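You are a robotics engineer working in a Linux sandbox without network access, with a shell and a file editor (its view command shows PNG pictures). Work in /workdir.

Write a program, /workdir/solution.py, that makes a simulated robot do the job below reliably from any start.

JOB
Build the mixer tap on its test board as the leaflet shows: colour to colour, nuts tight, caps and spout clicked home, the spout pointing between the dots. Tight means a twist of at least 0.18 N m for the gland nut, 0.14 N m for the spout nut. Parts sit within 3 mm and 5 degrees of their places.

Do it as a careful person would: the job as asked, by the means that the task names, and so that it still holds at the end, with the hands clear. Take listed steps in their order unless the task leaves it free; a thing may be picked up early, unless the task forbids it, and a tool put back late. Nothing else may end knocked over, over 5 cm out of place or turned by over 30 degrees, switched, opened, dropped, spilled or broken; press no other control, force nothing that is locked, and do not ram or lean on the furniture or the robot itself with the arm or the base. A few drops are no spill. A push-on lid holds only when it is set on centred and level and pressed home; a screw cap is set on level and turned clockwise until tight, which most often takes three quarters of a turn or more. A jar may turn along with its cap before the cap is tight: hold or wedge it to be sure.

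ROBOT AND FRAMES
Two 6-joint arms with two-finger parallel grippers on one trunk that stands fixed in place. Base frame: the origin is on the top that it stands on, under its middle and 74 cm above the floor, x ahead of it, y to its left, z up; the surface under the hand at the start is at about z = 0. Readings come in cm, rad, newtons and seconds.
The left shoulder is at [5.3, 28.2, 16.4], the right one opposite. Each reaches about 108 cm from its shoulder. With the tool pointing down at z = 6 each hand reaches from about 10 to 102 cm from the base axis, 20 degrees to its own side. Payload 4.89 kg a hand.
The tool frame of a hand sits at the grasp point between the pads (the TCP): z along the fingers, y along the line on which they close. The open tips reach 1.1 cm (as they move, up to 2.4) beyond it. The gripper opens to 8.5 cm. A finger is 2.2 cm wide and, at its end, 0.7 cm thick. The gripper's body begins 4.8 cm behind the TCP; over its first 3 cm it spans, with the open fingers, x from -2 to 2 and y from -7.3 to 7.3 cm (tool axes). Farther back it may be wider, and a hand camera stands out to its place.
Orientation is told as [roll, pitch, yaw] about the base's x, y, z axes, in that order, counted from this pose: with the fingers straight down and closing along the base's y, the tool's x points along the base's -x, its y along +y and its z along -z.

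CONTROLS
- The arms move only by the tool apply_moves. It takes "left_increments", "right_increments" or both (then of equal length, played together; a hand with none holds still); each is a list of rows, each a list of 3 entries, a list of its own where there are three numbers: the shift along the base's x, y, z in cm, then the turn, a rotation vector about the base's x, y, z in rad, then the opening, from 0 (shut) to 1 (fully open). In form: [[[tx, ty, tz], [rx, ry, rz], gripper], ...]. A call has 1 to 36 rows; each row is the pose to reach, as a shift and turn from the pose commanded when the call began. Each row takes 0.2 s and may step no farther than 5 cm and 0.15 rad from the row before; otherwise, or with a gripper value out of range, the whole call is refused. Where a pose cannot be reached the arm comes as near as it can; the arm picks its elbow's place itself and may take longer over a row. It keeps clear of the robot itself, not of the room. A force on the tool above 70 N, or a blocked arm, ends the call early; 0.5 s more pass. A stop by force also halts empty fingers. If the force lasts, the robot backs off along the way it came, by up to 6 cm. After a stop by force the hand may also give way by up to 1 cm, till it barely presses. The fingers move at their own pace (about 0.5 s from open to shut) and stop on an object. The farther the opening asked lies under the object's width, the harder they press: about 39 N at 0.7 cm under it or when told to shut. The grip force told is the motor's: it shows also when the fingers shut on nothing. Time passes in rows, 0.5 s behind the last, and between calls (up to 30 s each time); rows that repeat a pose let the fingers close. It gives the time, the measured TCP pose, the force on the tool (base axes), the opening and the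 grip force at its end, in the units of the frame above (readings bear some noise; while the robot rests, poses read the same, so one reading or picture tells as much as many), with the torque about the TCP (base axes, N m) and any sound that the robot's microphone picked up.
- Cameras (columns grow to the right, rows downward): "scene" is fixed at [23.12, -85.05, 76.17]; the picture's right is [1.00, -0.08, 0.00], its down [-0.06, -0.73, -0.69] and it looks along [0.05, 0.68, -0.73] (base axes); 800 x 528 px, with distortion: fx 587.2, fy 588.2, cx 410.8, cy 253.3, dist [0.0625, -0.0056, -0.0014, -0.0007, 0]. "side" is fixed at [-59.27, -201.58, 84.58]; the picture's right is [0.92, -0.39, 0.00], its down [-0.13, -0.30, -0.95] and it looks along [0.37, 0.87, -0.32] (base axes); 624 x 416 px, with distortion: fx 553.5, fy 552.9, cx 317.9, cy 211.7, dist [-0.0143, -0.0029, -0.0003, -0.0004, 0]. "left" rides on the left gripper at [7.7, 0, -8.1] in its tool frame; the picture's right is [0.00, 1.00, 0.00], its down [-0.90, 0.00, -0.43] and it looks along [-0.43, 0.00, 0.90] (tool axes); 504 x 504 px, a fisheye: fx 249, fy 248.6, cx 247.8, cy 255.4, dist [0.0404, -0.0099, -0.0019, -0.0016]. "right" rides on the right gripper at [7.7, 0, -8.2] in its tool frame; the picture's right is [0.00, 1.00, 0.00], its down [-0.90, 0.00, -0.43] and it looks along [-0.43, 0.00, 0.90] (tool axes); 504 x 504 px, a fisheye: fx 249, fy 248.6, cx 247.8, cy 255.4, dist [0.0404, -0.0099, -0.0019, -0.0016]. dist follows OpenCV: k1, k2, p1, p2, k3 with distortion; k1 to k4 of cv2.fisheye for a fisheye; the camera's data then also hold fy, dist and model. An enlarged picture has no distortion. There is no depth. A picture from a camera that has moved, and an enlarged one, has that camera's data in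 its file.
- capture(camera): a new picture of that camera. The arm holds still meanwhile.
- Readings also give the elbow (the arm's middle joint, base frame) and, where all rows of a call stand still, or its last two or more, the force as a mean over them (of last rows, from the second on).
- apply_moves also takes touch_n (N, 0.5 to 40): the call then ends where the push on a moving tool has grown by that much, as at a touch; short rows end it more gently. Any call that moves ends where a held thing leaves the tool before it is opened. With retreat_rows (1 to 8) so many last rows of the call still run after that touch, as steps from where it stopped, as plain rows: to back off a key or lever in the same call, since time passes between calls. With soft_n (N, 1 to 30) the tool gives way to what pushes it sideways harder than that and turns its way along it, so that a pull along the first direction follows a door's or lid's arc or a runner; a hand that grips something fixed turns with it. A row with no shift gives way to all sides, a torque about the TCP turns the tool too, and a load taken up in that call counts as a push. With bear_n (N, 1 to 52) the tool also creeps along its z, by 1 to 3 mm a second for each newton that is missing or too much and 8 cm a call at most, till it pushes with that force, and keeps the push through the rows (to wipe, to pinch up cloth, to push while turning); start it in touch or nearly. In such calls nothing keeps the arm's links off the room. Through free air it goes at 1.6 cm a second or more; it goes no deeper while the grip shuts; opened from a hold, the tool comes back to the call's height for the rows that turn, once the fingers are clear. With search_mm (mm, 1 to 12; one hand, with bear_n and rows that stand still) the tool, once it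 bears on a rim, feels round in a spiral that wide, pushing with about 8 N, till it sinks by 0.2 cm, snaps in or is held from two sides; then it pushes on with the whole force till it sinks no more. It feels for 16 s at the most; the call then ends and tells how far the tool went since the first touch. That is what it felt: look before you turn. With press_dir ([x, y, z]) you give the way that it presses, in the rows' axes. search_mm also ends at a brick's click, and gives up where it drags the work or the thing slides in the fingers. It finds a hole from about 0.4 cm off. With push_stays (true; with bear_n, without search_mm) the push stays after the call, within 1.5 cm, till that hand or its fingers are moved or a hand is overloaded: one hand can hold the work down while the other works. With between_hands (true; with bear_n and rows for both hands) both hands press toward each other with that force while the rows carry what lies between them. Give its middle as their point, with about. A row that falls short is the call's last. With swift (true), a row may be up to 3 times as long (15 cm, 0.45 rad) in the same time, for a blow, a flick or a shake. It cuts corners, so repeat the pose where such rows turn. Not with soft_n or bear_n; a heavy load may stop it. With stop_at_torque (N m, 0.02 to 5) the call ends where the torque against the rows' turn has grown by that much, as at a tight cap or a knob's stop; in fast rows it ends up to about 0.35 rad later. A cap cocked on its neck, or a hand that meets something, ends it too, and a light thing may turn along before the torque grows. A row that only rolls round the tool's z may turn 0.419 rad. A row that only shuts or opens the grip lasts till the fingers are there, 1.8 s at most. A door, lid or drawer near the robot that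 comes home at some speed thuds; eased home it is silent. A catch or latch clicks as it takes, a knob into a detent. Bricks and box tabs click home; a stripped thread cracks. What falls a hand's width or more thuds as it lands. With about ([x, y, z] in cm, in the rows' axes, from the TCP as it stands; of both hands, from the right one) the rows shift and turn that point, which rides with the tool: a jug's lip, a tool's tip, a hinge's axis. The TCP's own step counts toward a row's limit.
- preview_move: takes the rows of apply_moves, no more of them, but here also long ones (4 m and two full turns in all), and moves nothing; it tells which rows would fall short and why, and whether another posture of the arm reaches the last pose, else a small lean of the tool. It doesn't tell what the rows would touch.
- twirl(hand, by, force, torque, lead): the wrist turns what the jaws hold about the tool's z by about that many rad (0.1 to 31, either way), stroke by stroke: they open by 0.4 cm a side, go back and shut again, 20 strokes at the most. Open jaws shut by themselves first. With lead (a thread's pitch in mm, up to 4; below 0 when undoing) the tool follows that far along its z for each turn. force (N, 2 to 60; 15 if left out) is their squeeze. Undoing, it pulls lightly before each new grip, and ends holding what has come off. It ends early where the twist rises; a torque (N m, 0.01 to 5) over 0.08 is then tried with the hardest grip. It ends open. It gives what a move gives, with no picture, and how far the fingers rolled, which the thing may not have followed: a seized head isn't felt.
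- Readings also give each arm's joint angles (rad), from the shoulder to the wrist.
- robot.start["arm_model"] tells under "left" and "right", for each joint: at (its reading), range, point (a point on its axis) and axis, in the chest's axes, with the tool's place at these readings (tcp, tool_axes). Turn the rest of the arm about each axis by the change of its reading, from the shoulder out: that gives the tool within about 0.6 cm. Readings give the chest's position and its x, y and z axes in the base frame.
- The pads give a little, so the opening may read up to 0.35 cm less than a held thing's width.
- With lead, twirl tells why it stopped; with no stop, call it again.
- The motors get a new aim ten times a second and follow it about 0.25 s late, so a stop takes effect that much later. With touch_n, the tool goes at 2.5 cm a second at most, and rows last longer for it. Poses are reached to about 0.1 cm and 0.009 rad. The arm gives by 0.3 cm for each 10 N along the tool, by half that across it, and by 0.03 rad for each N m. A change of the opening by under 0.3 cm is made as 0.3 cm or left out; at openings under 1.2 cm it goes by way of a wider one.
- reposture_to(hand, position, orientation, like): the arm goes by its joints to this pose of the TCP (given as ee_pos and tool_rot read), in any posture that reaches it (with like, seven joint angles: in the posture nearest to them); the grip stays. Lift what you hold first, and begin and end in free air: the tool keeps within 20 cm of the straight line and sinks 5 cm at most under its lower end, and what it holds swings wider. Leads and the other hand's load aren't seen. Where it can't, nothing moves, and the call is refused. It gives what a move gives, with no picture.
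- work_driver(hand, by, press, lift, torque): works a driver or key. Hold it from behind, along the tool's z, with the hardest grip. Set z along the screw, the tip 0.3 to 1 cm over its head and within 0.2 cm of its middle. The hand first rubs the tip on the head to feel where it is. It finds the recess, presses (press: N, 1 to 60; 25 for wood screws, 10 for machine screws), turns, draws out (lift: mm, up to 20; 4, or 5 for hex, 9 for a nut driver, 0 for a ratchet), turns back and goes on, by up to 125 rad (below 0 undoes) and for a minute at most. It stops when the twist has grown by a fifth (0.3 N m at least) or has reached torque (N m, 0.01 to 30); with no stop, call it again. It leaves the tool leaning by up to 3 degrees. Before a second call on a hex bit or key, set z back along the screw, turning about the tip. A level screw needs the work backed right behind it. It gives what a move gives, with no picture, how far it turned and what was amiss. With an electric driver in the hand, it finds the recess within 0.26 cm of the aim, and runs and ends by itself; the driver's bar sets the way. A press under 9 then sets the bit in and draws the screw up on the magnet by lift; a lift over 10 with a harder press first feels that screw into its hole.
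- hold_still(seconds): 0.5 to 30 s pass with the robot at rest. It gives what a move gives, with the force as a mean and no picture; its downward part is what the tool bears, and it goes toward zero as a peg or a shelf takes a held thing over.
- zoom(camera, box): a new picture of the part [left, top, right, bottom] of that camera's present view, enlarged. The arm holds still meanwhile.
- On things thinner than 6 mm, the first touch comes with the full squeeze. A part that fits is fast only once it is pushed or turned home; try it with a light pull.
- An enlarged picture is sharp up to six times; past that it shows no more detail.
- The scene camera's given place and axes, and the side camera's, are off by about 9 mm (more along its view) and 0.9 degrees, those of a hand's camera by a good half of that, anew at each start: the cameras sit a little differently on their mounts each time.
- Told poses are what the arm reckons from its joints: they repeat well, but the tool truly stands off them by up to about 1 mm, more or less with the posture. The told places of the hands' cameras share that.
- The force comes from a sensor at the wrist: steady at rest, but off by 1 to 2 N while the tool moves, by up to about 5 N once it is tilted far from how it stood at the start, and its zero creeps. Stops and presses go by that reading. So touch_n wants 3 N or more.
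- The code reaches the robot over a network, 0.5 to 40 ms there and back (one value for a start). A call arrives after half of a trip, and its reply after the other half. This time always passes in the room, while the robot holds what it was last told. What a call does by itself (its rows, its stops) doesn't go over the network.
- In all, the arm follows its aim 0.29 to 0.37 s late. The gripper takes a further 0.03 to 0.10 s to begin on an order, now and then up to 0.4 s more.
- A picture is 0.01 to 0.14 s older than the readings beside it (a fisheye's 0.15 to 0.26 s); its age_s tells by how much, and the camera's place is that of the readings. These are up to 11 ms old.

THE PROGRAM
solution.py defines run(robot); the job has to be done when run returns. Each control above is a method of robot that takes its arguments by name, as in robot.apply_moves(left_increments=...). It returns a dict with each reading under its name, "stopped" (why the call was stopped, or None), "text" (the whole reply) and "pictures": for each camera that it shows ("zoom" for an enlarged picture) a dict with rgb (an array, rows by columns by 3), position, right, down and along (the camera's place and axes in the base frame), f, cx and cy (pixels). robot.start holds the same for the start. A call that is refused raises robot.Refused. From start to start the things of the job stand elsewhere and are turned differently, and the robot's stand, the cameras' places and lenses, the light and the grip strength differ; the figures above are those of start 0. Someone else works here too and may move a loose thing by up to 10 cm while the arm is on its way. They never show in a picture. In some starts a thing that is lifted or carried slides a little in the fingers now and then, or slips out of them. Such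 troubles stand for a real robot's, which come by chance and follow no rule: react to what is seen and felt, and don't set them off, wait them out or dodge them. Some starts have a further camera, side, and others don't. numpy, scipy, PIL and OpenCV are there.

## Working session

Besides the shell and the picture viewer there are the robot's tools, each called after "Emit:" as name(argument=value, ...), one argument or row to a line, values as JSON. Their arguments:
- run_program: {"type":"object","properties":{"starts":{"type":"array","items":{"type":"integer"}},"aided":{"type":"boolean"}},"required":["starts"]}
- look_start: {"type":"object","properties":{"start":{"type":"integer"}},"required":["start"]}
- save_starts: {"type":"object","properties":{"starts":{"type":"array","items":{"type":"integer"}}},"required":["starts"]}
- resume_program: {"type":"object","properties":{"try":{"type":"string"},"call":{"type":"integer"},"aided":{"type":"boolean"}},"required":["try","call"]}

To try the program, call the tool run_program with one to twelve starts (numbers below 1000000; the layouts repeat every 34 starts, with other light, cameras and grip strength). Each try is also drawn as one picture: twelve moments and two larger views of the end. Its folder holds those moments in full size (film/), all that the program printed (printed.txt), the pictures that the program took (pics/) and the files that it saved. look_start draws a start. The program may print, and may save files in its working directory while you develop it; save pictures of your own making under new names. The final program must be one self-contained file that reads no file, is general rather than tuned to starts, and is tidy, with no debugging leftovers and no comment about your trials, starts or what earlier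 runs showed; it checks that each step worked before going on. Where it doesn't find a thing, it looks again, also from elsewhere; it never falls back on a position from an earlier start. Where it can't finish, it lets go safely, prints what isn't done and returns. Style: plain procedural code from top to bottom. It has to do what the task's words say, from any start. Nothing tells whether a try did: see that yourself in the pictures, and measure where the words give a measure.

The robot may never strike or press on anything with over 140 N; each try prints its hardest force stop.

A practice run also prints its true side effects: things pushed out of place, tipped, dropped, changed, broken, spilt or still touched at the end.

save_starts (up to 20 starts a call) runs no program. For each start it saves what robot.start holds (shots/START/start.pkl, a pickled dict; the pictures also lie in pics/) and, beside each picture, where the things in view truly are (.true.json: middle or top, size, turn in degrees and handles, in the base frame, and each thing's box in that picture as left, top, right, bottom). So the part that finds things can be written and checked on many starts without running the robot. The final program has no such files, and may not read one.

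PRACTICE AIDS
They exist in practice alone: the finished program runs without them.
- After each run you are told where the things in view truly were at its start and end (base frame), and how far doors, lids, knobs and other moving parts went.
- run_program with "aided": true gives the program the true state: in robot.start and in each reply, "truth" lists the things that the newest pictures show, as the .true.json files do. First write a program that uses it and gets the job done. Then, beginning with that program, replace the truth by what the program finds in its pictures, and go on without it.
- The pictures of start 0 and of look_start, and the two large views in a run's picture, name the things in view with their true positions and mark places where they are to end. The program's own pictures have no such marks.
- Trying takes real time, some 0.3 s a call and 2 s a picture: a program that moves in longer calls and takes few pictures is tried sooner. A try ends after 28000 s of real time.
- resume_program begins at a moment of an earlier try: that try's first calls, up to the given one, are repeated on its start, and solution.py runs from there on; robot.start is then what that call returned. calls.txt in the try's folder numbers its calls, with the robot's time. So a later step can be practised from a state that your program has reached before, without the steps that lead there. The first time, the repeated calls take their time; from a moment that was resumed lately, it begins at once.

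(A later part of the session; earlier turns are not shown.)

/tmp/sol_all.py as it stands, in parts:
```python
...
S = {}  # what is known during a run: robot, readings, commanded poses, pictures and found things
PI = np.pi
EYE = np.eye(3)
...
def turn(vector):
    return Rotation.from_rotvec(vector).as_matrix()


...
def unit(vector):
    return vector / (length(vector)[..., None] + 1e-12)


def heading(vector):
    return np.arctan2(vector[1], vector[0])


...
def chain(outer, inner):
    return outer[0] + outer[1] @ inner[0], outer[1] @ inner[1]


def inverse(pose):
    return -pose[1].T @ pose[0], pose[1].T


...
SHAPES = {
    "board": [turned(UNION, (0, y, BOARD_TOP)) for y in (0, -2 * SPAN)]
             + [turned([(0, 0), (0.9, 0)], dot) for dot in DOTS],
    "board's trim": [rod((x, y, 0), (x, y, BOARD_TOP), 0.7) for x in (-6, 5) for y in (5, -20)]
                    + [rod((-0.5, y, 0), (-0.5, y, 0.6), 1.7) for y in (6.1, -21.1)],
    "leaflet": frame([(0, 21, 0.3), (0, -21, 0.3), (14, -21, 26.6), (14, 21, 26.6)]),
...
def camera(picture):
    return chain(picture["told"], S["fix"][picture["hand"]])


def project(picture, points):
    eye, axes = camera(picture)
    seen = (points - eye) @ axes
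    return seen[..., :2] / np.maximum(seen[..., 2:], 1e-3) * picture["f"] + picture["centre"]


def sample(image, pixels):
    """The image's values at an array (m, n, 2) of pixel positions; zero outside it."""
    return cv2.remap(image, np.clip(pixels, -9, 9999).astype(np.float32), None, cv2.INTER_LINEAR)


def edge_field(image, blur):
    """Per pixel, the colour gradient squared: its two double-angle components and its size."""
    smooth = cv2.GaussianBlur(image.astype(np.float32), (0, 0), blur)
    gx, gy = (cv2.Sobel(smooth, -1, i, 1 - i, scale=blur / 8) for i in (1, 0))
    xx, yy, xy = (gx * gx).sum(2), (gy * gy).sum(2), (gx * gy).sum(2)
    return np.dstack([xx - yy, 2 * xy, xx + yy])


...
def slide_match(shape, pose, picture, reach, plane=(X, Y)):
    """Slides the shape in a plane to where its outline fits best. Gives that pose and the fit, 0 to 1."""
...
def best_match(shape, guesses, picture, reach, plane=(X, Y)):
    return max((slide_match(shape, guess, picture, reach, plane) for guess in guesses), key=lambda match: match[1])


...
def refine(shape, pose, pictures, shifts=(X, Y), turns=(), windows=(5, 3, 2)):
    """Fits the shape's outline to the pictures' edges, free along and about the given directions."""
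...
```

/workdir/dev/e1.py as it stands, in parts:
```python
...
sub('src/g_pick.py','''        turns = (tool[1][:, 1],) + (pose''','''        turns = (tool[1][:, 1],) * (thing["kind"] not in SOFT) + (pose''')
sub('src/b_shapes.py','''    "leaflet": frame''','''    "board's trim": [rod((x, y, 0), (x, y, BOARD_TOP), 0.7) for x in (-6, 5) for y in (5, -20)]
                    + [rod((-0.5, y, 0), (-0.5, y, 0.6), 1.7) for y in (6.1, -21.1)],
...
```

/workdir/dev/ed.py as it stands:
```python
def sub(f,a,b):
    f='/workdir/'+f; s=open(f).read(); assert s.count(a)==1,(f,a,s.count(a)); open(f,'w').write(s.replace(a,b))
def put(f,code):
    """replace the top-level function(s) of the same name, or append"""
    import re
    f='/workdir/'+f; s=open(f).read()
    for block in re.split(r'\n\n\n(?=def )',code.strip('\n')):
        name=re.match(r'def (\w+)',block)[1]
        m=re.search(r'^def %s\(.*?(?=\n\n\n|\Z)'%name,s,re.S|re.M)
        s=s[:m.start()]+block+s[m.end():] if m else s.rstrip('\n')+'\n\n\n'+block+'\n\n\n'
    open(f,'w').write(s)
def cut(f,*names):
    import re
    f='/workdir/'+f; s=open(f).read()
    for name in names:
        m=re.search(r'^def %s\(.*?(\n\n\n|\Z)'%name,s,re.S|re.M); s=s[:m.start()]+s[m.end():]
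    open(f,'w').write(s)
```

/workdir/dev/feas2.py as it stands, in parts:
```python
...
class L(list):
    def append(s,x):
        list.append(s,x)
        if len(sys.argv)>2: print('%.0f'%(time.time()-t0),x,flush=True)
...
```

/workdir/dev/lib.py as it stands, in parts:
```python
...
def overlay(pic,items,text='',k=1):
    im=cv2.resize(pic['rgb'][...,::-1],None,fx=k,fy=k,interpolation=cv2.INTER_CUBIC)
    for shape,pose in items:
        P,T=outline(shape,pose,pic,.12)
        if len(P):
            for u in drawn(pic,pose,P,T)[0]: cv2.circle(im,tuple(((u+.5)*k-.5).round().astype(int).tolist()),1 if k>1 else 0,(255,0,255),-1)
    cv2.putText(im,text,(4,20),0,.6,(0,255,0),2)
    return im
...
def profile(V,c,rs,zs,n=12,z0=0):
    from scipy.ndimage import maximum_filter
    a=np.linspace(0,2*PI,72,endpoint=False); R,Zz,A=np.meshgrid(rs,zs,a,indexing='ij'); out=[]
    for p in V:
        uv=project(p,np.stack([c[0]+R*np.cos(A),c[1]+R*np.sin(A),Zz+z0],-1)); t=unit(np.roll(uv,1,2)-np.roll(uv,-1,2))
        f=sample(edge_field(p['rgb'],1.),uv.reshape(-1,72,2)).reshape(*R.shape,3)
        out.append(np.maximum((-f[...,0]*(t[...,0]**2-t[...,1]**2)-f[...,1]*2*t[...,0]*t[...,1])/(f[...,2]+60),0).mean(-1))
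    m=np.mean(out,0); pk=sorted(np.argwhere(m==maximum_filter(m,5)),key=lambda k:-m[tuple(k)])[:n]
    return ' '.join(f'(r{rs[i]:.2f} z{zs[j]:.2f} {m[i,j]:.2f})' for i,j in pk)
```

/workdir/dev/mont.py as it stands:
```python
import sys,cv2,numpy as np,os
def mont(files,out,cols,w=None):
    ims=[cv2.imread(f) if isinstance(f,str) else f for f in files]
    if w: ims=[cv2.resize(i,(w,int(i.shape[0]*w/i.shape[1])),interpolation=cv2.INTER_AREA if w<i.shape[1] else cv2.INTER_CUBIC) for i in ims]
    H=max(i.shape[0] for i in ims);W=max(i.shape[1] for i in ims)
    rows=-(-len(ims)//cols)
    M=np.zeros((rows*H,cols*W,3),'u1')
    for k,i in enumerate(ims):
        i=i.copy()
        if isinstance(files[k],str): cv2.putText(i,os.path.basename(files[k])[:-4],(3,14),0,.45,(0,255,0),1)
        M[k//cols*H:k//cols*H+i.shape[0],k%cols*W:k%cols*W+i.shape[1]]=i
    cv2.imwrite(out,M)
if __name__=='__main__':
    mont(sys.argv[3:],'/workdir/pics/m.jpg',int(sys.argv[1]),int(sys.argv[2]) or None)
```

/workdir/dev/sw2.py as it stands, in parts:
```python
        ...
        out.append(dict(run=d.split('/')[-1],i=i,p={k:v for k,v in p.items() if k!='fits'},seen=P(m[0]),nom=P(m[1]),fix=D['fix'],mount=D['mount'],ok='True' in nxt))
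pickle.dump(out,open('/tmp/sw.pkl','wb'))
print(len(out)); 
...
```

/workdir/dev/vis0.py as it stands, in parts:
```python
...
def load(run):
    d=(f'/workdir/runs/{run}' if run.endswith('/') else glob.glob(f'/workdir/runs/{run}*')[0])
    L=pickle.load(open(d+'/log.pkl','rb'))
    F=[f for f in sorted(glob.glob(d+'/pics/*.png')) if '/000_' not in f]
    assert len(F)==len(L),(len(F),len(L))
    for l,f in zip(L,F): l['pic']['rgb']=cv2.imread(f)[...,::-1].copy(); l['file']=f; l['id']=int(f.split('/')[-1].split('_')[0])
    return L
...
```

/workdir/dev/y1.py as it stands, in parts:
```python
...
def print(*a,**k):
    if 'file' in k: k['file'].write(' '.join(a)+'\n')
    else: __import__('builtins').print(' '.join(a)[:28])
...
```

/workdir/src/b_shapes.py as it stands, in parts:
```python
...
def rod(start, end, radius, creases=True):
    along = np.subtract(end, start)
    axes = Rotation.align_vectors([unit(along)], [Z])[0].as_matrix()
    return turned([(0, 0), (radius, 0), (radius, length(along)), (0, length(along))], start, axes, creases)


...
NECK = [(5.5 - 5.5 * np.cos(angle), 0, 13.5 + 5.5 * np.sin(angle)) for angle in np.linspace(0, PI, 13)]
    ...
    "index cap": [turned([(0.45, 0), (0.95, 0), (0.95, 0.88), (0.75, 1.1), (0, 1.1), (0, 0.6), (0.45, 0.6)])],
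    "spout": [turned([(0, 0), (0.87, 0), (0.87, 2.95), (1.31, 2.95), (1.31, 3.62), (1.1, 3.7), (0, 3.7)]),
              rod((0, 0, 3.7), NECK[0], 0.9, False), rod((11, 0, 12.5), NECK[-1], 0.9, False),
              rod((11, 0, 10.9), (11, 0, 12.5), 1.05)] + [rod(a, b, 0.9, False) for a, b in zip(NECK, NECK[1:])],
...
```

```bash
cd /workdir/dev; cat > sw3.py <<'E'
from lib import *
from scipy.ndimage import maximum_filter
O=pickle.load(open('/tmp/sw.pkl','rb'))
rs=np.arange(.7,1.45,.015); zs=np.arange(-.5,5.6,.03); a=np.linspace(0,2*PI,72,endpoint=False)
R_,Zz,A=np.meshgrid(rs,zs,a,indexing='ij'); P=np.stack([R_*np.cos(A),R_*np.sin(A),Zz],-1)
for grp in ([o for o in O if o['run'][:3] in('061','056') and o['ok'] and o['seen'][0][2]>14],[o for o in O if o['run'][:3]=='060']):
  M=[]
  for o in grp:
    S['fix'],S['mount']=o['fix'],o['mount']; p=o['p']; p['edges']={}
    foot=SHAPES['spout'][:2]
    pose=refine(foot,chain(p['tool'],o['seen']),[p],EYE,(X,Y))[0]
    W=P@pose[1].T+pose[0]; uv=project(p,W); t=unit(np.roll(uv,1,2)-np.roll(uv,-1,2))
    eye=chain(inverse(pose),camera(p))[0]; front=np.cos(a-heading(eye))>-.1
    f=sample(edge_field(p['rgb'],1.),uv.reshape(-1,72,2)).reshape(*R_.shape,3)
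    M.append(np.maximum((-f[...,0]*(t[...,0]**2-t[...,1]**2)-f[...,1]*2*t[...,0]*t[...,1])/(f[...,2]+12),0)[...,front].mean(-1))
  m=np.mean(M,0); pk=sorted(np.argwhere(m==maximum_filter(m,7)),key=lambda k:-m[tuple(k)])[:14]
  print(' '.join(f'(r{rs[i]:.2f} z{zs[j]:.2f} {m[i,j]:.2f})' for i,j in pk))
E
python sw3.py
```

```text
(r0.87 z-0.02 0.86) (r1.11 z3.76 0.77) (r1.32 z3.64 0.71) (r0.87 z3.13 0.68) (r0.78 z2.89 0.66) (r1.32 z2.95 0.64) (r0.90 z4.48 0.61) (r1.00 z3.46 0.57) (r0.90 z3.46 0.55) (r0.82 z3.85 0.52) (r0.70 z3.55 0.51) (r0.79 z4.18 0.51) (r0.70 z3.88 0.50) (r1.26 z4.21 0.49)
(r0.84 z-0.02 0.79) (r1.26 z2.92 0.77) (r1.30 z3.61 0.69) (r1.09 z3.82 0.59) (r1.06 z2.83 0.57) (r0.91 z3.85 0.52) (r0.76 z2.71 0.51) (r0.91 z2.77 0.49) (r0.76 z3.79 0.45) (r0.90 z3.46 0.36) (r0.79 z3.43 0.36) (r0.70 z3.40 0.35) (r0.88 z4.57 0.32) (r0.88 z1.06 0.25)
```

```bash
cd /workdir/dev; python - <<'E'
from ed import *
sub('b_shapes','(1.31, 3.62), (1.1, 3.7), (0, 3.7)]),\n              rod((0, 0, 3.7), NECK[0]','(1.31, 3.62), (1.1, 3.77), (0.9, 4.5),\n                      (0, 4.5)]),\n              rod((0, 0, 4.5), NECK[0]')
E
grep -n -A4 '"spout": \[' ../src/b_shapes.py
cat > sw4.py <<'E'
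from lib import *
from multiprocessing import Pool
O=pickle.load(open('/tmp/sw.pkl','rb'))
def f(o):
    S['fix'],S['mount']=o['fix'],o['mount']; picture=o['p']; picture['edges']={}
    foot=SHAPES['spout'][:2]; tool=picture['tool']; place,axes=o['nom']; t=time.process_time()
    riser=unit(axes[:,2]*[1,0,1])
    square = place * [1, 0, 1], turn(np.cross(axes[:, 2], riser)) @ axes
    guesses = [chain(tool, chain((-sunk * riser, turn(angle * Y)), square)) for angle in np.arange(-6, 7) * 0.03 for sunk in (0, 0.7, 1.4)]
    seen, fit = best_match(foot, guesses, picture, 0.3)
    s=''
    for fr in ((EYE,(tool[1][:,1],)),(EYE,()),((X,Y),())):
        r=refine(foot, seen, [picture], *fr)[0]; h=chain(inverse(tool),r)
        s+=' | %s %.1f %.2f'%(h[0].round(2),np.degrees(np.cross(axes[:,2],h[1][:,2])[1]),slide_match(foot,r,picture,.03)[1])
    return '%s %d %s old %s f%.2f'%(o['run'][:3]+o['run'][9:],o['i'],'+' if o['ok'] else '-',o['seen'][0],fit)+s+' %.1fs'%(time.process_time()-t)
with Pool(4) as P:
    for s in P.map(f,O): print(s.replace('  ',' '))
E
python sw4.py
```

```text
60:    "spout": [turned([(0, 0), (0.87, 0), (0.87, 2.95), (1.31, 2.95), (1.31, 3.62), (1.1, 3.7), (0, 3.7)]),
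61-              rod((0, 0, 3.7), NECK[0], 0.9, False), rod((11, 0, 12.5), NECK[-1], 0.9, False),
62-              rod((11, 0, 10.9), (11, 0, 12.5), 1.05)] + [rod(a, b, 0.9, False) for a, b in zip(NECK, NECK[1:])],
63-    "stand": [turned([(0, 0), (2.6, 0), (2.6, 3.3), (0, 3.3)])],
64-}
05221 196 - old [ 0.97 0.01 14.77] f0.40 | [ 0.82 -0.02 15.08] 3.4 0.41 | [ 0.82 -0.02 15.1 ] 3.4 0.41 | [ 0.85 -0.02 15. ] 3.4 0.40 0.6s
05221 212 + old [ 0.11 -0.03 15.01] f0.74 | [-0.01 -0.04 14.98] -0.1 0.74 | [ 0.  -0.04 14.97] -0.0 0.75 | [-0.01 -0.05 15.01] -0.0 0.74 0.6s
05224 198 - old [-0.75 -0.03 15.02] f0.69 | [-0.07 0.03 14.9 ] -0.2 0.72 | [-0.06 0.03 14.89] 0.0 0.72 | [-0.1  0.03 15.01] 0.0 0.71 0.6s
05224 209 + old [-0.44 0.07 15.02] f0.51 | [-1.71 0.14 16.76] -6.9 0.54 | [-1.48 0.14 16.37] -5.1 0.51 | [-1.48 0.14 16.36] -5.1 0.51 0.6s
05225 184 + old [ 0.03 0.05 15.01] f0.66 | [-0.02 -0.01 14.91] -0.2 0.68 | [-0.02 -0.01 14.91] -0.0 0.68 | [-0.05 -0.01 15.01] -0.0 0.68 0.6s
05226 193 + old [ 0.03 -0.01 15.01] f0.66 | [-0.1  0.02 15.01] -0.4 0.67 | [-0.08 0.02 15.01] 0.0 0.67 | [-0.08 0.02 15.01] 0.0 0.67 0.6s
05227 212 + old [ 0.07 0.02 15.01] f0.74 | [ 0.03 -0.01 14.9 ] 0.8 0.80 | [-0.04 -0.01 14.97] 0.0 0.76 | [-0.05 -0.01 15.01] 0.0 0.75 0.6s
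05228 192 + old [ 0.06 0.01 15.01] f0.69 | [-0.08 0.02 14.92] -0.4 0.71 | [-0.07 0.02 14.94] -0.0 0.71 | [-0.09 0.02 15.01] -0.0 0.70 0.6s
05231 190 + old [-0.01 -0.02 15.01] f0.67 | [-0.09 -0.02 14.74] -0.6 0.70 | [-0.1 -0.01 14.84] 0.0 0.71 | [-0.16 -0.01 15.01] 0.0 0.68 0.6s
05232 215 + old [ 0.16 -0.06 15.01] f0.73 | [ 0.06 -0.04 14.9 ] 0.1 0.74 | [ 0.05 -0.04 14.91] 0.0 0.74 | [ 0.02 -0.04 15.01] 0.0 0.73 0.6s
05233 184 + old [ 0.2 -0.02 15.01] f0.77 | [ 0.07 -0.01 15.08] 0.5 0.78 | [ 0.04 -0.01 15.09] 0.0 0.77 | [ 0.06 -0.01 15.01] 0.0 0.77 0.6s
05441 189 + old [ 0.05 0.04 15.01] f0.68 | [ 0.02 -0.01 14.92] -0.1 0.69 | [ 0.02 -0.01 14.93] 0.0 0.69 | [-0.  -0.01 15.01] 0.0 0.68 0.6s
05453 247 + old [ 5.06 0.17 10.11] f0.58 | [ 5.09 0.07 10.15] -0.1 0.57 | [ 5.1  0.07 10.17] -0.0 0.57 | [ 5.11 0.07 10.09] -0.0 0.58 0.6s
05534 216 + old [-0.12 -0.  15.01] f0.71 | [-0.07 -0.02 15.03] 0.1 0.71 | [-0.07 -0.02 15.03] 0.0 0.71 | [-0.07 -0.02 15.01] 0.0 0.71 0.6s
05535 183 + old [-0.05 -0.01 15.01] f0.73 | [-0.09 -0.02 15. ] -0.3 0.74 | [-0.08 -0.02 15.01] 0.0 0.74 | [-0.08 -0.02 15.01] 0.0 0.74 0.6s
05536 197 + old [-0.1  0.  15.01] f0.69 | [-0.08 -0.01 14.97] -0.1 0.70 | [-0.07 -0.01 14.97] 0.0 0.70 | [-0.09 -0.01 15.01] 0.0 0.71 0.6s
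05537 184 + old [-0.08 0.05 15.01] f0.71 | [-0.02 0.03 14.96] 0.1 0.76 | [-0.02 0.03 14.97] 0.0 0.75 | [-0.04 0.03 15.01] 0.0 0.75 0.5s
05538 220 + old [ 0.01 -0.14 15.01] f0.73 | [-0.08 -0.09 14.97] -0.5 0.74 | [-0.04 -0.08 14.94] 0.0 0.72 | [-0.06 -0.09 15.01] 0.0 0.72 0.5s
05539 191 + old [-0.04 0.07 15.01] f0.65 | [-0.06 0.01 15.09] 0.3 0.66 | [-0.06 0.01 15.07] 0.0 0.66 | [-0.04 0.01 15.01] 0.0 0.66 0.6s
05540 344 + old [ 0.01 -0.02 15.01] f0.71 | [ 0.05 -0.01 14.97] -0.2 0.72 | [ 0.06 -0.01 14.97] 0.0 0.72 | [ 0.05 -0.01 15.01] 0.0 0.71 0.6s
05542 184 + old [-0.01 -0.04 15.01] f0.73 | [-0.01 -0.02 14.92] -0.2 0.74 | [ 0.01 -0.02 14.91] -0.0 0.74 | [-0.02 -0.02 15.01] -0.0 0.73 0.6s
05543 202 + old [-0.17 -0.05 15.01] f0.72 | [-0.15 0.  15.03] 0.0 0.73 | [-0.16 0.  15.03] 0.0 0.72 | [-0.15 0.  15.01] 0.0 0.72 0.6s
05553 284 + old [ 4.9  0.26 10.19] f0.54 | [ 4.98 0.08 10.16] 0.1 0.54 | [ 4.98 0.08 10.13] 0.0 0.54 | [ 4.97 0.08 10.18] 0.0 0.54 0.6s
05645 295 + old [ 0.05 -0.01 15.01] f0.70 | [ 0.03 0.02 14.99] 0.1 0.71 | [ 0.02 0.02 15. ] 0.0 0.71 | [ 0.02 0.02 15.01] 0.0 0.71 0.6s
05646 270 + old [-0.08 -0.05 15.01] f0.77 | [-0.04 0.  15.02] -0.1 0.77 | [-0.04 0.  15.01] 0.0 0.78 | [-0.04 0.  15.01] 0.0 0.78 0.6s
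05647 251 + old [-0.06 0.09 15.01] f0.72 | [-0.02 0.08 15.02] 0.0 0.73 | [-0.03 0.08 15.02] 0.0 0.73 | [-0.02 0.08 15.01] 0.0 0.73 0.6s
05648 266 + old [-0.2 -0.03 15.01] f0.65 | [-0.12 0.03 14.99] -0.1 0.66 | [-0.12 0.02 14.99] 0.0 0.66 | [-0.13 0.02 15.01] 0.0 0.66 0.6s
05649 266 + old [-0.1 -0.05 15.01] f0.71 | [-0.12 -0.04 15.01] -0.2 0.72 | [-0.11 -0.04 15.01] 0.0 0.73 | [-0.11 -0.04 15.01] 0.0 0.73 0.6s
06051 204 + old [ 7.65 -0.01 6.59] f0.55 | [7.72 0.04 6.59] -0.4 0.59 | [7.7 0.04 6.48] -1.7 0.56 | [7.7 0.04 6.45] -1.7 0.55 0.5s
06052 180 + old [ 7.66 -0.05 6.52] f0.55 | [7.66 0.04 6.62] -0.4 0.57 | [7.68 0.04 6.62] -0.0 0.58 | [7.69 0.03 6.49] -0.0 0.55 0.6s
06056 207 + old [ 7.66 -0.1  6.57] f0.59 | [ 7.57 -0.02 6.57] -3.1 0.59 | [ 7.56 -0.02 6.56] -3.4 0.60 | [ 7.55 -0.02 6.59] -3.4 0.60 0.6s
06057 177 + old [ 7.61 -0.01 6.55] f0.56 | [ 7.65 -0.01 6.42] -0.2 0.58 | [ 7.65 -0.01 6.42] -0.0 0.58 | [ 7.64 -0.01 6.54] -0.0 0.57 0.5s
06078 191 + old [ 7.65 -0.05 6.53] f0.61 | [ 7.68 -0.02 6.48] -0.3 0.61 | [ 7.69 -0.02 6.51] -0.0 0.61 | [ 7.69 -0.02 6.49] -0.0 0.60 0.5s
061132 240 + old [ 0.54 0.01 15. ] f0.68 | [ 0.6 -0.05 15.05] 2.3 0.71 | [ 0.59 -0.05 14.99] 1.7 0.68 | [ 0.59 -0.05 15. ] 1.7 0.68 0.6s
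06159 221 + old [-0.02 -0.06 15.01] f0.70 | [-0.05 -0.  14.99] -0.1 0.71 | [-0.05 -0.  14.99] -0.0 0.71 | [-0.06 -0.  15.01] -0.0 0.71 0.6s
06160 221 + old [-0.04 -0.  15.01] f0.71 | [-0.04 0.04 15.01] -0.5 0.73 | [-0.01 0.04 14.99] 0.0 0.72 | [-0.01 0.04 15.01] 0.0 0.72 0.6s
06161 189 + old [-0.2  0.1 15.01] f0.72 | [-0.14 0.04 14.95] 0.1 0.72 | [-0.14 0.04 14.96] 0.0 0.72 | [-0.16 0.04 15.01] 0.0 0.72 0.5s
06162 176 + old [-0.2 -0.01 15.01] f0.68 | [-0.14 -0.02 15.01] -0.1 0.70 | [-0.13 -0.02 15.01] -0.0 0.70 | [-0.13 -0.02 15.01] -0.0 0.70 0.6s
06163 253 + old [-0.04 0.09 15.01] f0.70 | [-0.07 0.02 15. ] -0.4 0.70 | [-0.06 0.02 15.02] 0.0 0.70 | [-0.06 0.02 15.01] 0.0 0.70 0.7s
06165 168 + old [ 0.02 -0.07 15.01] f0.73 | [-0.04 -0.02 15.06] -0.2 0.72 | [-0.03 -0.02 15.05] 0.0 0.72 | [-0.02 -0.02 15.01] 0.0 0.72 0.7s
06166 182 + old [-0.26 0.07 15.01] f0.62 | [-0.18 0.08 14.88] -0.5 0.64 | [-0.15 0.08 14.88] 0.0 0.64 | [-0.2  0.08 15.02] 0.0 0.64 0.6s
06167 169 - old [-0.11 0.06 15.01] f0.63 | [ 0.77 0.01 14.72] 3.0 0.64 | [ 0.77 0.01 14.78] 3.4 0.64 | [ 0.72 0.01 14.99] 3.4 0.63 0.6s
06167 170 - old [-0.12 -0.03 15.01] f0.64 | [ 0.79 -0.02 14.65] 3.5 0.65 | [ 0.79 -0.02 14.65] 3.4 0.65 | [ 0.7 -0.02 14.99] 3.4 0.64 0.6s
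06167 171 - old [-0.1  0.05 15.01] f0.64 | [ 0.78 -0.03 14.78] 3.7 0.66 | [ 0.79 -0.03 14.69] 3.4 0.65 | [ 0.71 -0.03 14.99] 3.4 0.64 0.6s
06167 185 + old [6.19 0.02 8.36] f0.55 | [ 6.19 -0.  8.5 ] 0.7 0.55 | [ 6.17 -0.  8.44] 0.0 0.56 | [ 6.18 -0.  8.38] 0.0 0.55 0.6s
06175 180 + old [-0.12 0.01 15.01] f0.68 | [-0.03 -0.03 14.96] 0.0 0.68 | [-0.04 -0.03 14.96] 0.0 0.68 | [-0.05 -0.03 15.01] 0.0 0.69 0.6s
06187 250 - old [ 4.86 0.25 10.21] f0.52 | [4.99 0.04 9.96] -0.5 0.53 | [ 4.99 0.05 10.03] -0.0 0.51 | [ 4.97 0.06 10.19] -0.0 0.51 0.5s
06187 251 - old [ 4.86 0.27 10.21] f0.54 | [5.02 0.05 9.95] 1.9 0.55 | [5.01 0.05 9.94] 1.7 0.56 | [ 4.96 0.06 10.19] 1.7 0.53 0.6s
06187 252 + old [ 4.93 0.29 10.17] f0.52 | [5.05 0.05 9.97] 2.1 0.53 | [5.04 0.06 9.92] 1.7 0.54 | [ 4.98 0.05 10.17] 1.7 0.52 0.6s
06192 169 + old [-0.13 0.07 15.01] f0.60 | [-0.11 0.04 14.89] -0.3 0.63 | [-0.09 0.04 14.89] 0.0 0.63 | [-0.13 0.04 15.01] 0.0 0.61 0.6sTraceback (most recent call last):
  File "<stdin>", line 2, in <module>
  File "/workdir/dev/ed.py", line 2, in sub
    f='/workdir/'+f; s=open(f).read(); assert s.count(a)==1,(f,a,s.count(a)); open(f,'w').write(s.replace(a,b))
                       ~~~~^^^
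FileNotFoundError: [Errno 2] No such file or directory: '/workdir/b_shapes'
```

```bash
cd /workdir/dev; cat ed.py; python - <<'E'
from ed import *
sub('src/b_shapes.py','(1.31, 3.62), (1.1, 3.7), (0, 3.7)]),\n              rod((0, 0, 3.7), NECK[0]','(1.31, 3.62), (1.1, 3.77), (0.9, 4.5), (0, 4.5)]),\n              rod((0, 0, 4.5), NECK[0]')
E
python sw4.py | cut -c1-112 | grep -e "^0522[14]" -e "^06[01]" -e "^05.53"; cat >> sw4.py <<'E'
ims=[]
for o in O:
  if (o['run'][:3]+o['run'][9:],o['i']) in (('05221',196),('05224',209),('06187',250),('06187',252),('06167',169),('06056',207)):
    S['fix'],S['mount']=o['fix'],o['mount']; picture=o['p']; picture['edges']={}
    foot=SHAPES['spout'][:2]; tool=picture['tool']; place,axes=o['nom']; t=time.process_time()
    riser=unit(axes[:,2]*[1,0,1])
    square = place * [1, 0, 1], turn(np.cross(axes[:, 2], riser)) @ axes
    guesses = [chain(tool, chain((-sunk * riser, turn(angle * Y)), square)) for angle in np.arange(-6, 7) * 0.03 for sunk in (0, 0.7, 1.4)]
    seen, fit = best_match(foot, guesses, picture, 0.3)
    r=refine(foot, seen, [picture], EYE,(tool[1][:,1],))[0]
    im=overlay(picture,[(foot,r)],o['run'],2); ims.append(im)
mont(ims,'/workdir/pics/m.jpg',3,560)
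E
python sw4.py >/dev/null
```

```text
def sub(f,a,b):
    f='/workdir/'+f; s=open(f).read(); assert s.count(a)==1,(f,a,s.count(a)); open(f,'w').write(s.replace(a,b))
def put(f,code):
    """replace the top-level function(s) of the same name, or append"""
    import re
    f='/workdir/'+f; s=open(f).read()
    for block in re.split(r'\n\n\n(?=def )',code.strip('\n')):
        name=re.match(r'def (\w+)',block)[1]
        m=re.search(r'^def %s\(.*?(?=\n\n\n|\Z)'%name,s,re.S|re.M)
        s=s[:m.start()]+block+s[m.end():] if m else s.rstrip('\n')+'\n\n\n'+block+'\n\n\n'
    open(f,'w').write(s)
def cut(f,*names):
    import re
    f='/workdir/'+f; s=open(f).read()
    for name in names:
        m=re.search(r'^def %s\(.*?(\n\n\n|\Z)'%name,s,re.S|re.M); s=s[:m.start()]+s[m.end():]
    open(f,'w').write(s)
05221 196 - old [ 0.97 0.01 14.77] f0.36 | [ 0.44 -0.05 16.61] 0.8 0.37 | [ 0.46 -0.05 16.77] 1.7 0.38 | [ 0.56 
05221 212 + old [ 0.11 -0.03 15.01] f0.74 | [-0.01 -0.04 14.99] -0.2 0.74 | [ 0.  -0.04 14.98] -0.0 0.74 | [-0.0
05224 198 - old [-0.75 -0.03 15.02] f0.70 | [-0.08 0.04 14.9 ] -0.3 0.73 | [-0.06 0.03 14.9 ] 0.0 0.72 | [-0.09 
05224 209 + old [-0.44 0.07 15.02] f0.50 | [-0.04 0.15 14.48] -0.1 0.56 | [-0.04 0.15 14.49] -0.0 0.55 | [-0.21 
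05453 247 + old [ 5.06 0.17 10.11] f0.63 | [ 5.1  0.06 10.11] -0.1 0.63 | [ 5.1  0.07 10.12] -0.0 0.63 | [ 5.11 
05553 284 + old [ 4.9  0.26 10.19] f0.57 | [ 4.98 0.07 10.09] 0.0 0.59 | [ 4.98 0.07 10.09] 0.0 0.59 | [ 4.97 0.
06051 204 + old [ 7.65 -0.01 6.59] f0.55 | [7.72 0.04 6.6 ] -0.3 0.54 | [7.73 0.05 6.62] -0.0 0.54 | [7.77 0.04 
06052 180 + old [ 7.66 -0.05 6.52] f0.58 | [7.66 0.04 6.61] -0.4 0.59 | [7.68 0.04 6.59] -0.0 0.58 | [7.69 0.03 
06056 207 + old [ 7.66 -0.1  6.57] f0.58 | [ 7.58 -0.03 6.71] -1.9 0.58 | [ 7.58 -0.03 6.76] -1.7 0.58 | [ 7.6 -
06057 177 + old [ 7.61 -0.01 6.55] f0.56 | [ 7.64 -0.01 6.39] -0.3 0.58 | [ 7.65 -0.01 6.42] -0.0 0.58 | [ 7.64 
06078 191 + old [ 7.65 -0.05 6.53] f0.63 | [ 7.68 -0.02 6.46] -0.5 0.64 | [ 7.69 -0.02 6.5 ] -0.0 0.63 | [ 7.69 
061132 240 + old [ 0.54 0.01 15. ] f0.68 | [ 0.61 -0.05 15.01] 2.3 0.70 | [ 0.6 -0.05 14.95] 1.7 0.68 | [ 0.58 -
06159 221 + old [-0.02 -0.06 15.01] f0.71 | [-0.05 -0.  14.97] -0.1 0.72 | [-0.05 -0.  14.98] -0.0 0.72 | [-0.06
06160 221 + old [-0.04 -0.  15.01] f0.72 | [-0.04 0.04 15.01] -0.6 0.74 | [ 0.  0.04 15. ] 0.0 0.72 | [-0.  0.04
06161 189 + old [-0.2  0.1 15.01] f0.72 | [-0.14 0.04 14.95] 0.0 0.73 | [-0.14 0.04 14.95] 0.0 0.73 | [-0.16 0.0
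06162 176 + old [-0.2 -0.01 15.01] f0.69 | [-0.13 -0.01 14.97] -0.2 0.72 | [-0.12 -0.02 14.99] -0.0 0.72 | [-0.1
06163 253 + old [-0.04 0.09 15.01] f0.69 | [-0.07 0.02 14.98] -0.5 0.71 | [-0.05 0.02 15.02] 0.0 0.71 | [-0.05 0
06165 168 + old [ 0.02 -0.07 15.01] f0.73 | [-0.04 -0.02 15.07] -0.3 0.73 | [-0.03 -0.02 15.07] 0.0 0.73 | [-0.0
06166 182 + old [-0.26 0.07 15.01] f0.63 | [-0.18 0.09 14.87] -0.5 0.65 | [-0.15 0.09 14.88] 0.0 0.64 | [-0.2  0
06167 169 - old [-0.11 0.06 15.01] f0.65 | [ 0.75 0.01 14.77] 3.0 0.66 | [ 0.74 0.01 14.92] 3.4 0.67 | [ 0.72 0.
06167 170 - old [-0.12 -0.03 15.01] f0.66 | [ 0.78 -0.02 14.7 ] 3.6 0.66 | [ 0.78 -0.02 14.68] 3.4 0.66 | [ 0.7 
06167 171 - old [-0.1  0.05 15.01] f0.65 | [ 0.78 -0.03 14.8 ] 3.8 0.67 | [ 0.77 -0.03 14.75] 3.4 0.67 | [ 0.71 
06167 185 + old [6.19 0.02 8.36] f0.55 | [ 6.19 -0.  8.48] 0.7 0.57 | [ 6.17 -0.  8.44] 0.0 0.56 | [ 6.18 -0.  8
06175 180 + old [-0.12 0.01 15.01] f0.70 | [-0.03 -0.03 14.94] 0.0 0.69 | [-0.03 -0.03 14.94] 0.0 0.69 | [-0.05 
06187 250 - old [ 4.86 0.25 10.21] f0.53 | [4.99 0.04 9.91] -0.5 0.58 | [5.  0.04 9.98] -0.0 0.57 | [ 4.96 0.06 
06187 251 - old [ 4.86 0.27 10.21] f0.55 | [5.02 0.05 9.94] 1.9 0.61 | [5.01 0.05 9.92] 1.7 0.61 | [ 4.96 0.06 1
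06187 252 + old [ 4.93 0.29 10.17] f0.55 | [5.05 0.06 9.91] 2.0 0.58 | [5.05 0.06 9.87] 1.7 0.58 | [ 4.98 0.05 1
06192 169 + old [-0.13 0.07 15.01] f0.62 | [-0.11 0.04 14.88] -0.4 0.65 | [-0.09 0.04 14.9 ] 0.0 0.64 | [-0.13 0
```

View /workdir/pics/m.jpg

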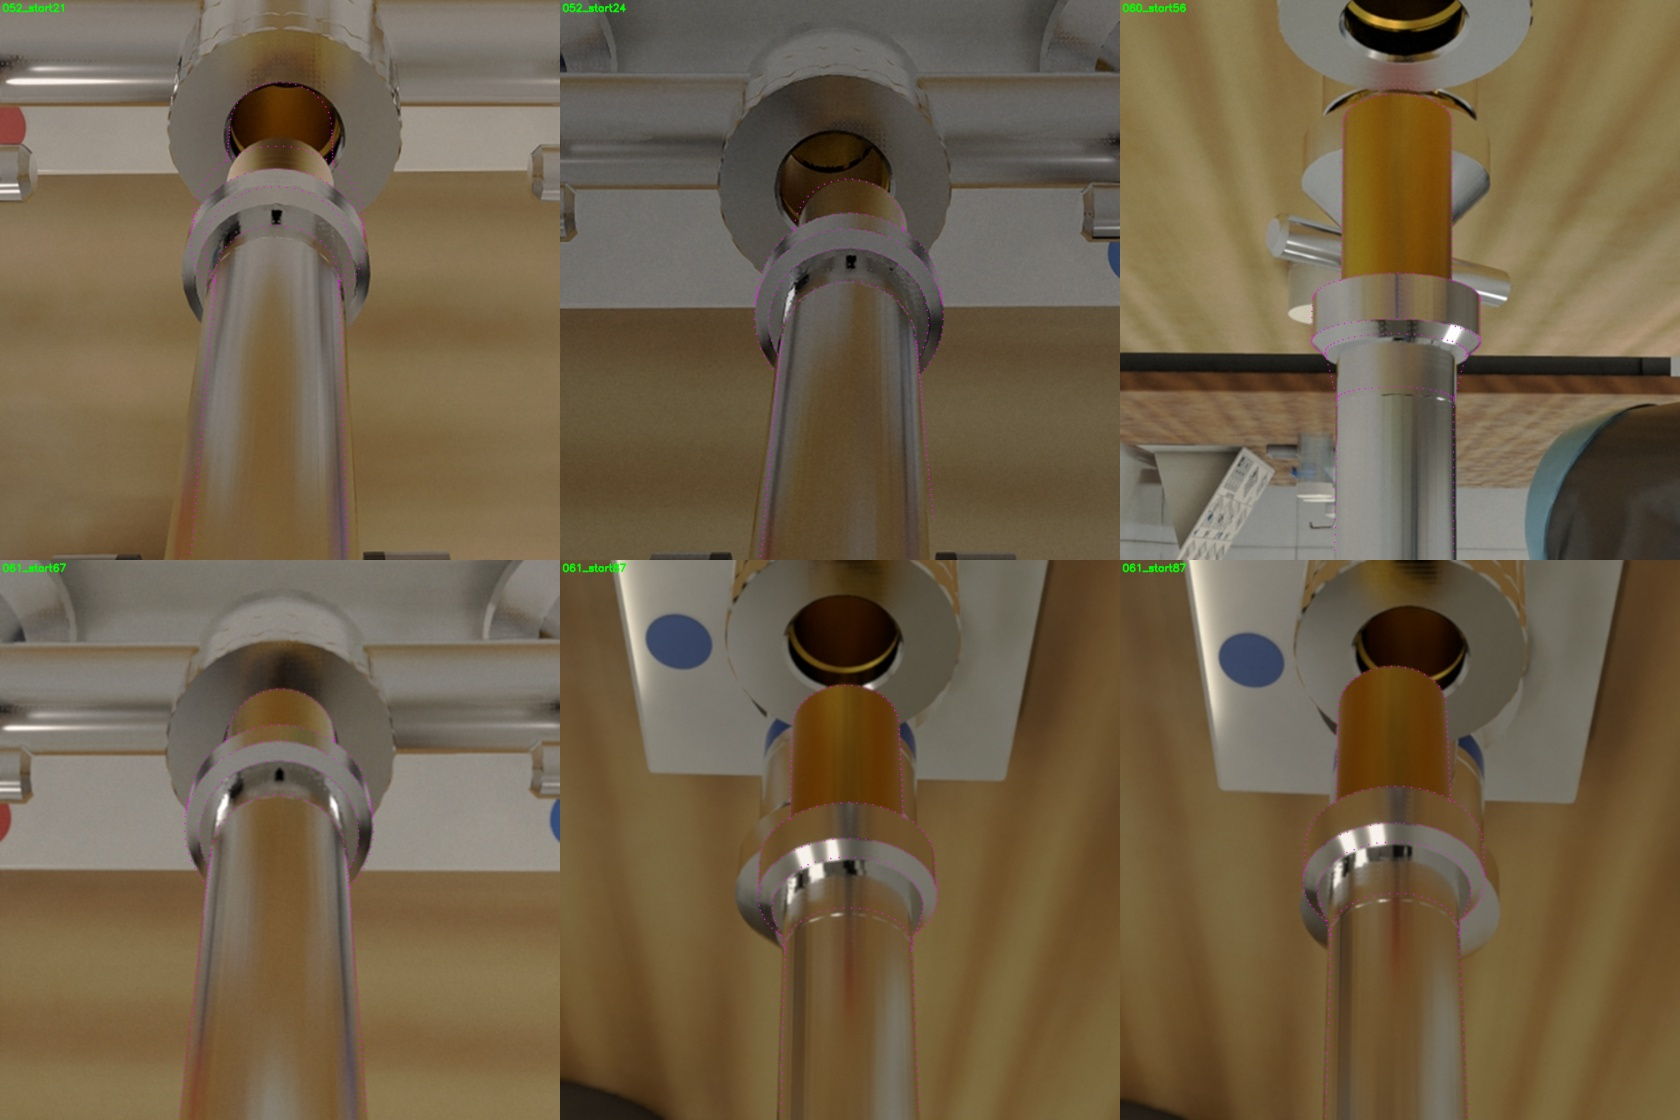

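```bash
cd /workdir/dev; python - <<'E'
from ed import *
sub('src/b_shapes.py','(1.31, 3.62), (1.1, 3.77), (0.9, 4.5), (0, 4.5)]),','(1.31, 3.62), (1.1, 3.78), (0.9, 3.8),\n                      (0.9, 4.5), (0, 4.5)]),')
E
sed -i 's/for sunk in (0, 0.7, 1.4)/for sunk in np.arange(-3,3)*0.7/' sw4.py
python sw4.py | cut -c1-82 | grep -e "^0522[14]" -e "^06[01]" -e "^05.53"
```

```text
05221 196 - old [ 0.97 0.01 14.77] f0.38 | [ 0.52 -0.03 16.3 ] 0.6 0.37 | [ 0.48 -
05221 212 + old [ 0.11 -0.03 15.01] f0.68 | [-0.02 -0.04 15. ] -0.2 0.68 | [ 0.  -
05224 198 - old [-0.75 -0.03 15.02] f0.65 | [-0.08 0.04 14.92] -0.3 0.67 | [-0.06 
05224 209 + old [-0.44 0.07 15.02] f0.49 | [-0.05 0.14 14.47] -0.3 0.52 | [-0.04 0
05453 247 + old [ 5.06 0.17 10.11] f0.57 | [ 5.1  0.07 10.1 ] -0.1 0.57 | [ 5.1  0
05553 284 + old [ 4.9  0.26 10.19] f0.51 | [ 4.99 0.07 10.04] -0.1 0.53 | [ 4.99 0
06051 204 + old [ 7.65 -0.01 6.59] f0.58 | [7.71 0.04 6.48] -1.1 0.57 | [7.75 0.04
06052 180 + old [ 7.66 -0.05 6.52] f0.58 | [7.65 0.04 6.54] -0.8 0.59 | [7.69 0.04
06056 207 + old [ 7.66 -0.1  6.57] f0.61 | [ 7.57 -0.03 6.63] -2.4 0.60 | [ 7.59 -
06057 177 + old [ 7.61 -0.01 6.55] f0.53 | [ 7.63 -0.01 6.33] -0.8 0.58 | [ 7.65 -
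06078 191 + old [ 7.65 -0.05 6.53] f0.62 | [ 7.68 -0.02 6.42] -0.6 0.64 | [ 7.69 -
061132 240 + old [ 0.54 0.01 15. ] f0.63 | [ 0.61 -0.05 15.03] 2.3 0.65 | [ 0.6 -0
06159 221 + old [-0.02 -0.06 15.01] f0.66 | [-0.05 -0.  14.98] -0.1 0.67 | [-0.05 
06160 221 + old [-0.04 -0.  15.01] f0.66 | [-0.04 0.04 15.02] -0.6 0.67 | [-0.  0.
06161 189 + old [-0.2  0.1 15.01] f0.67 | [-0.14 0.04 14.96] -0.0 0.68 | [-0.14 0.
06162 176 + old [-0.2 -0.01 15.01] f0.65 | [-0.14 -0.02 15. ] -0.2 0.67 | [-0.13 -
06163 253 + old [-0.04 0.09 15.01] f0.64 | [-0.08 0.02 15. ] -0.5 0.65 | [-0.06 0.
06165 168 + old [ 0.02 -0.07 15.01] f0.66 | [-0.04 -0.02 15.06] -0.3 0.66 | [-0.03
06166 182 + old [-0.26 0.07 15.01] f0.58 | [-0.18 0.08 14.88] -0.6 0.61 | [-0.15 0
06167 169 - old [-0.11 0.06 15.01] f0.60 | [ 0.75 0.01 14.8 ] 3.0 0.61 | [ 0.73 0.
06167 170 - old [-0.12 -0.03 15.01] f0.61 | [ 0.77 -0.02 14.74] 3.6 0.61 | [ 0.77 
06167 171 - old [-0.1  0.05 15.01] f0.61 | [ 0.77 -0.03 14.81] 3.8 0.62 | [ 0.76 -
06167 185 + old [6.19 0.02 8.36] f0.52 | [ 6.19 -0.01 8.47] 0.6 0.53 | [ 6.17 -0.0
06175 180 + old [-0.12 0.01 15.01] f0.64 | [-0.03 -0.03 14.95] -0.0 0.64 | [-0.03 
06187 250 - old [ 4.86 0.25 10.21] f0.48 | [4.99 0.04 9.91] -0.5 0.52 | [5.  0.04 
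06187 251 - old [ 4.86 0.27 10.21] f0.51 | [5.02 0.05 9.92] 1.9 0.56 | [5.02 0.05 
06187 252 + old [ 4.93 0.29 10.17] f0.50 | [5.06 0.06 9.9 ] 2.0 0.53 | [5.06 0.06 
06192 169 + old [-0.13 0.07 15.01] f0.58 | [-0.11 0.04 14.89] -0.5 0.60 | [-0.09 0
```

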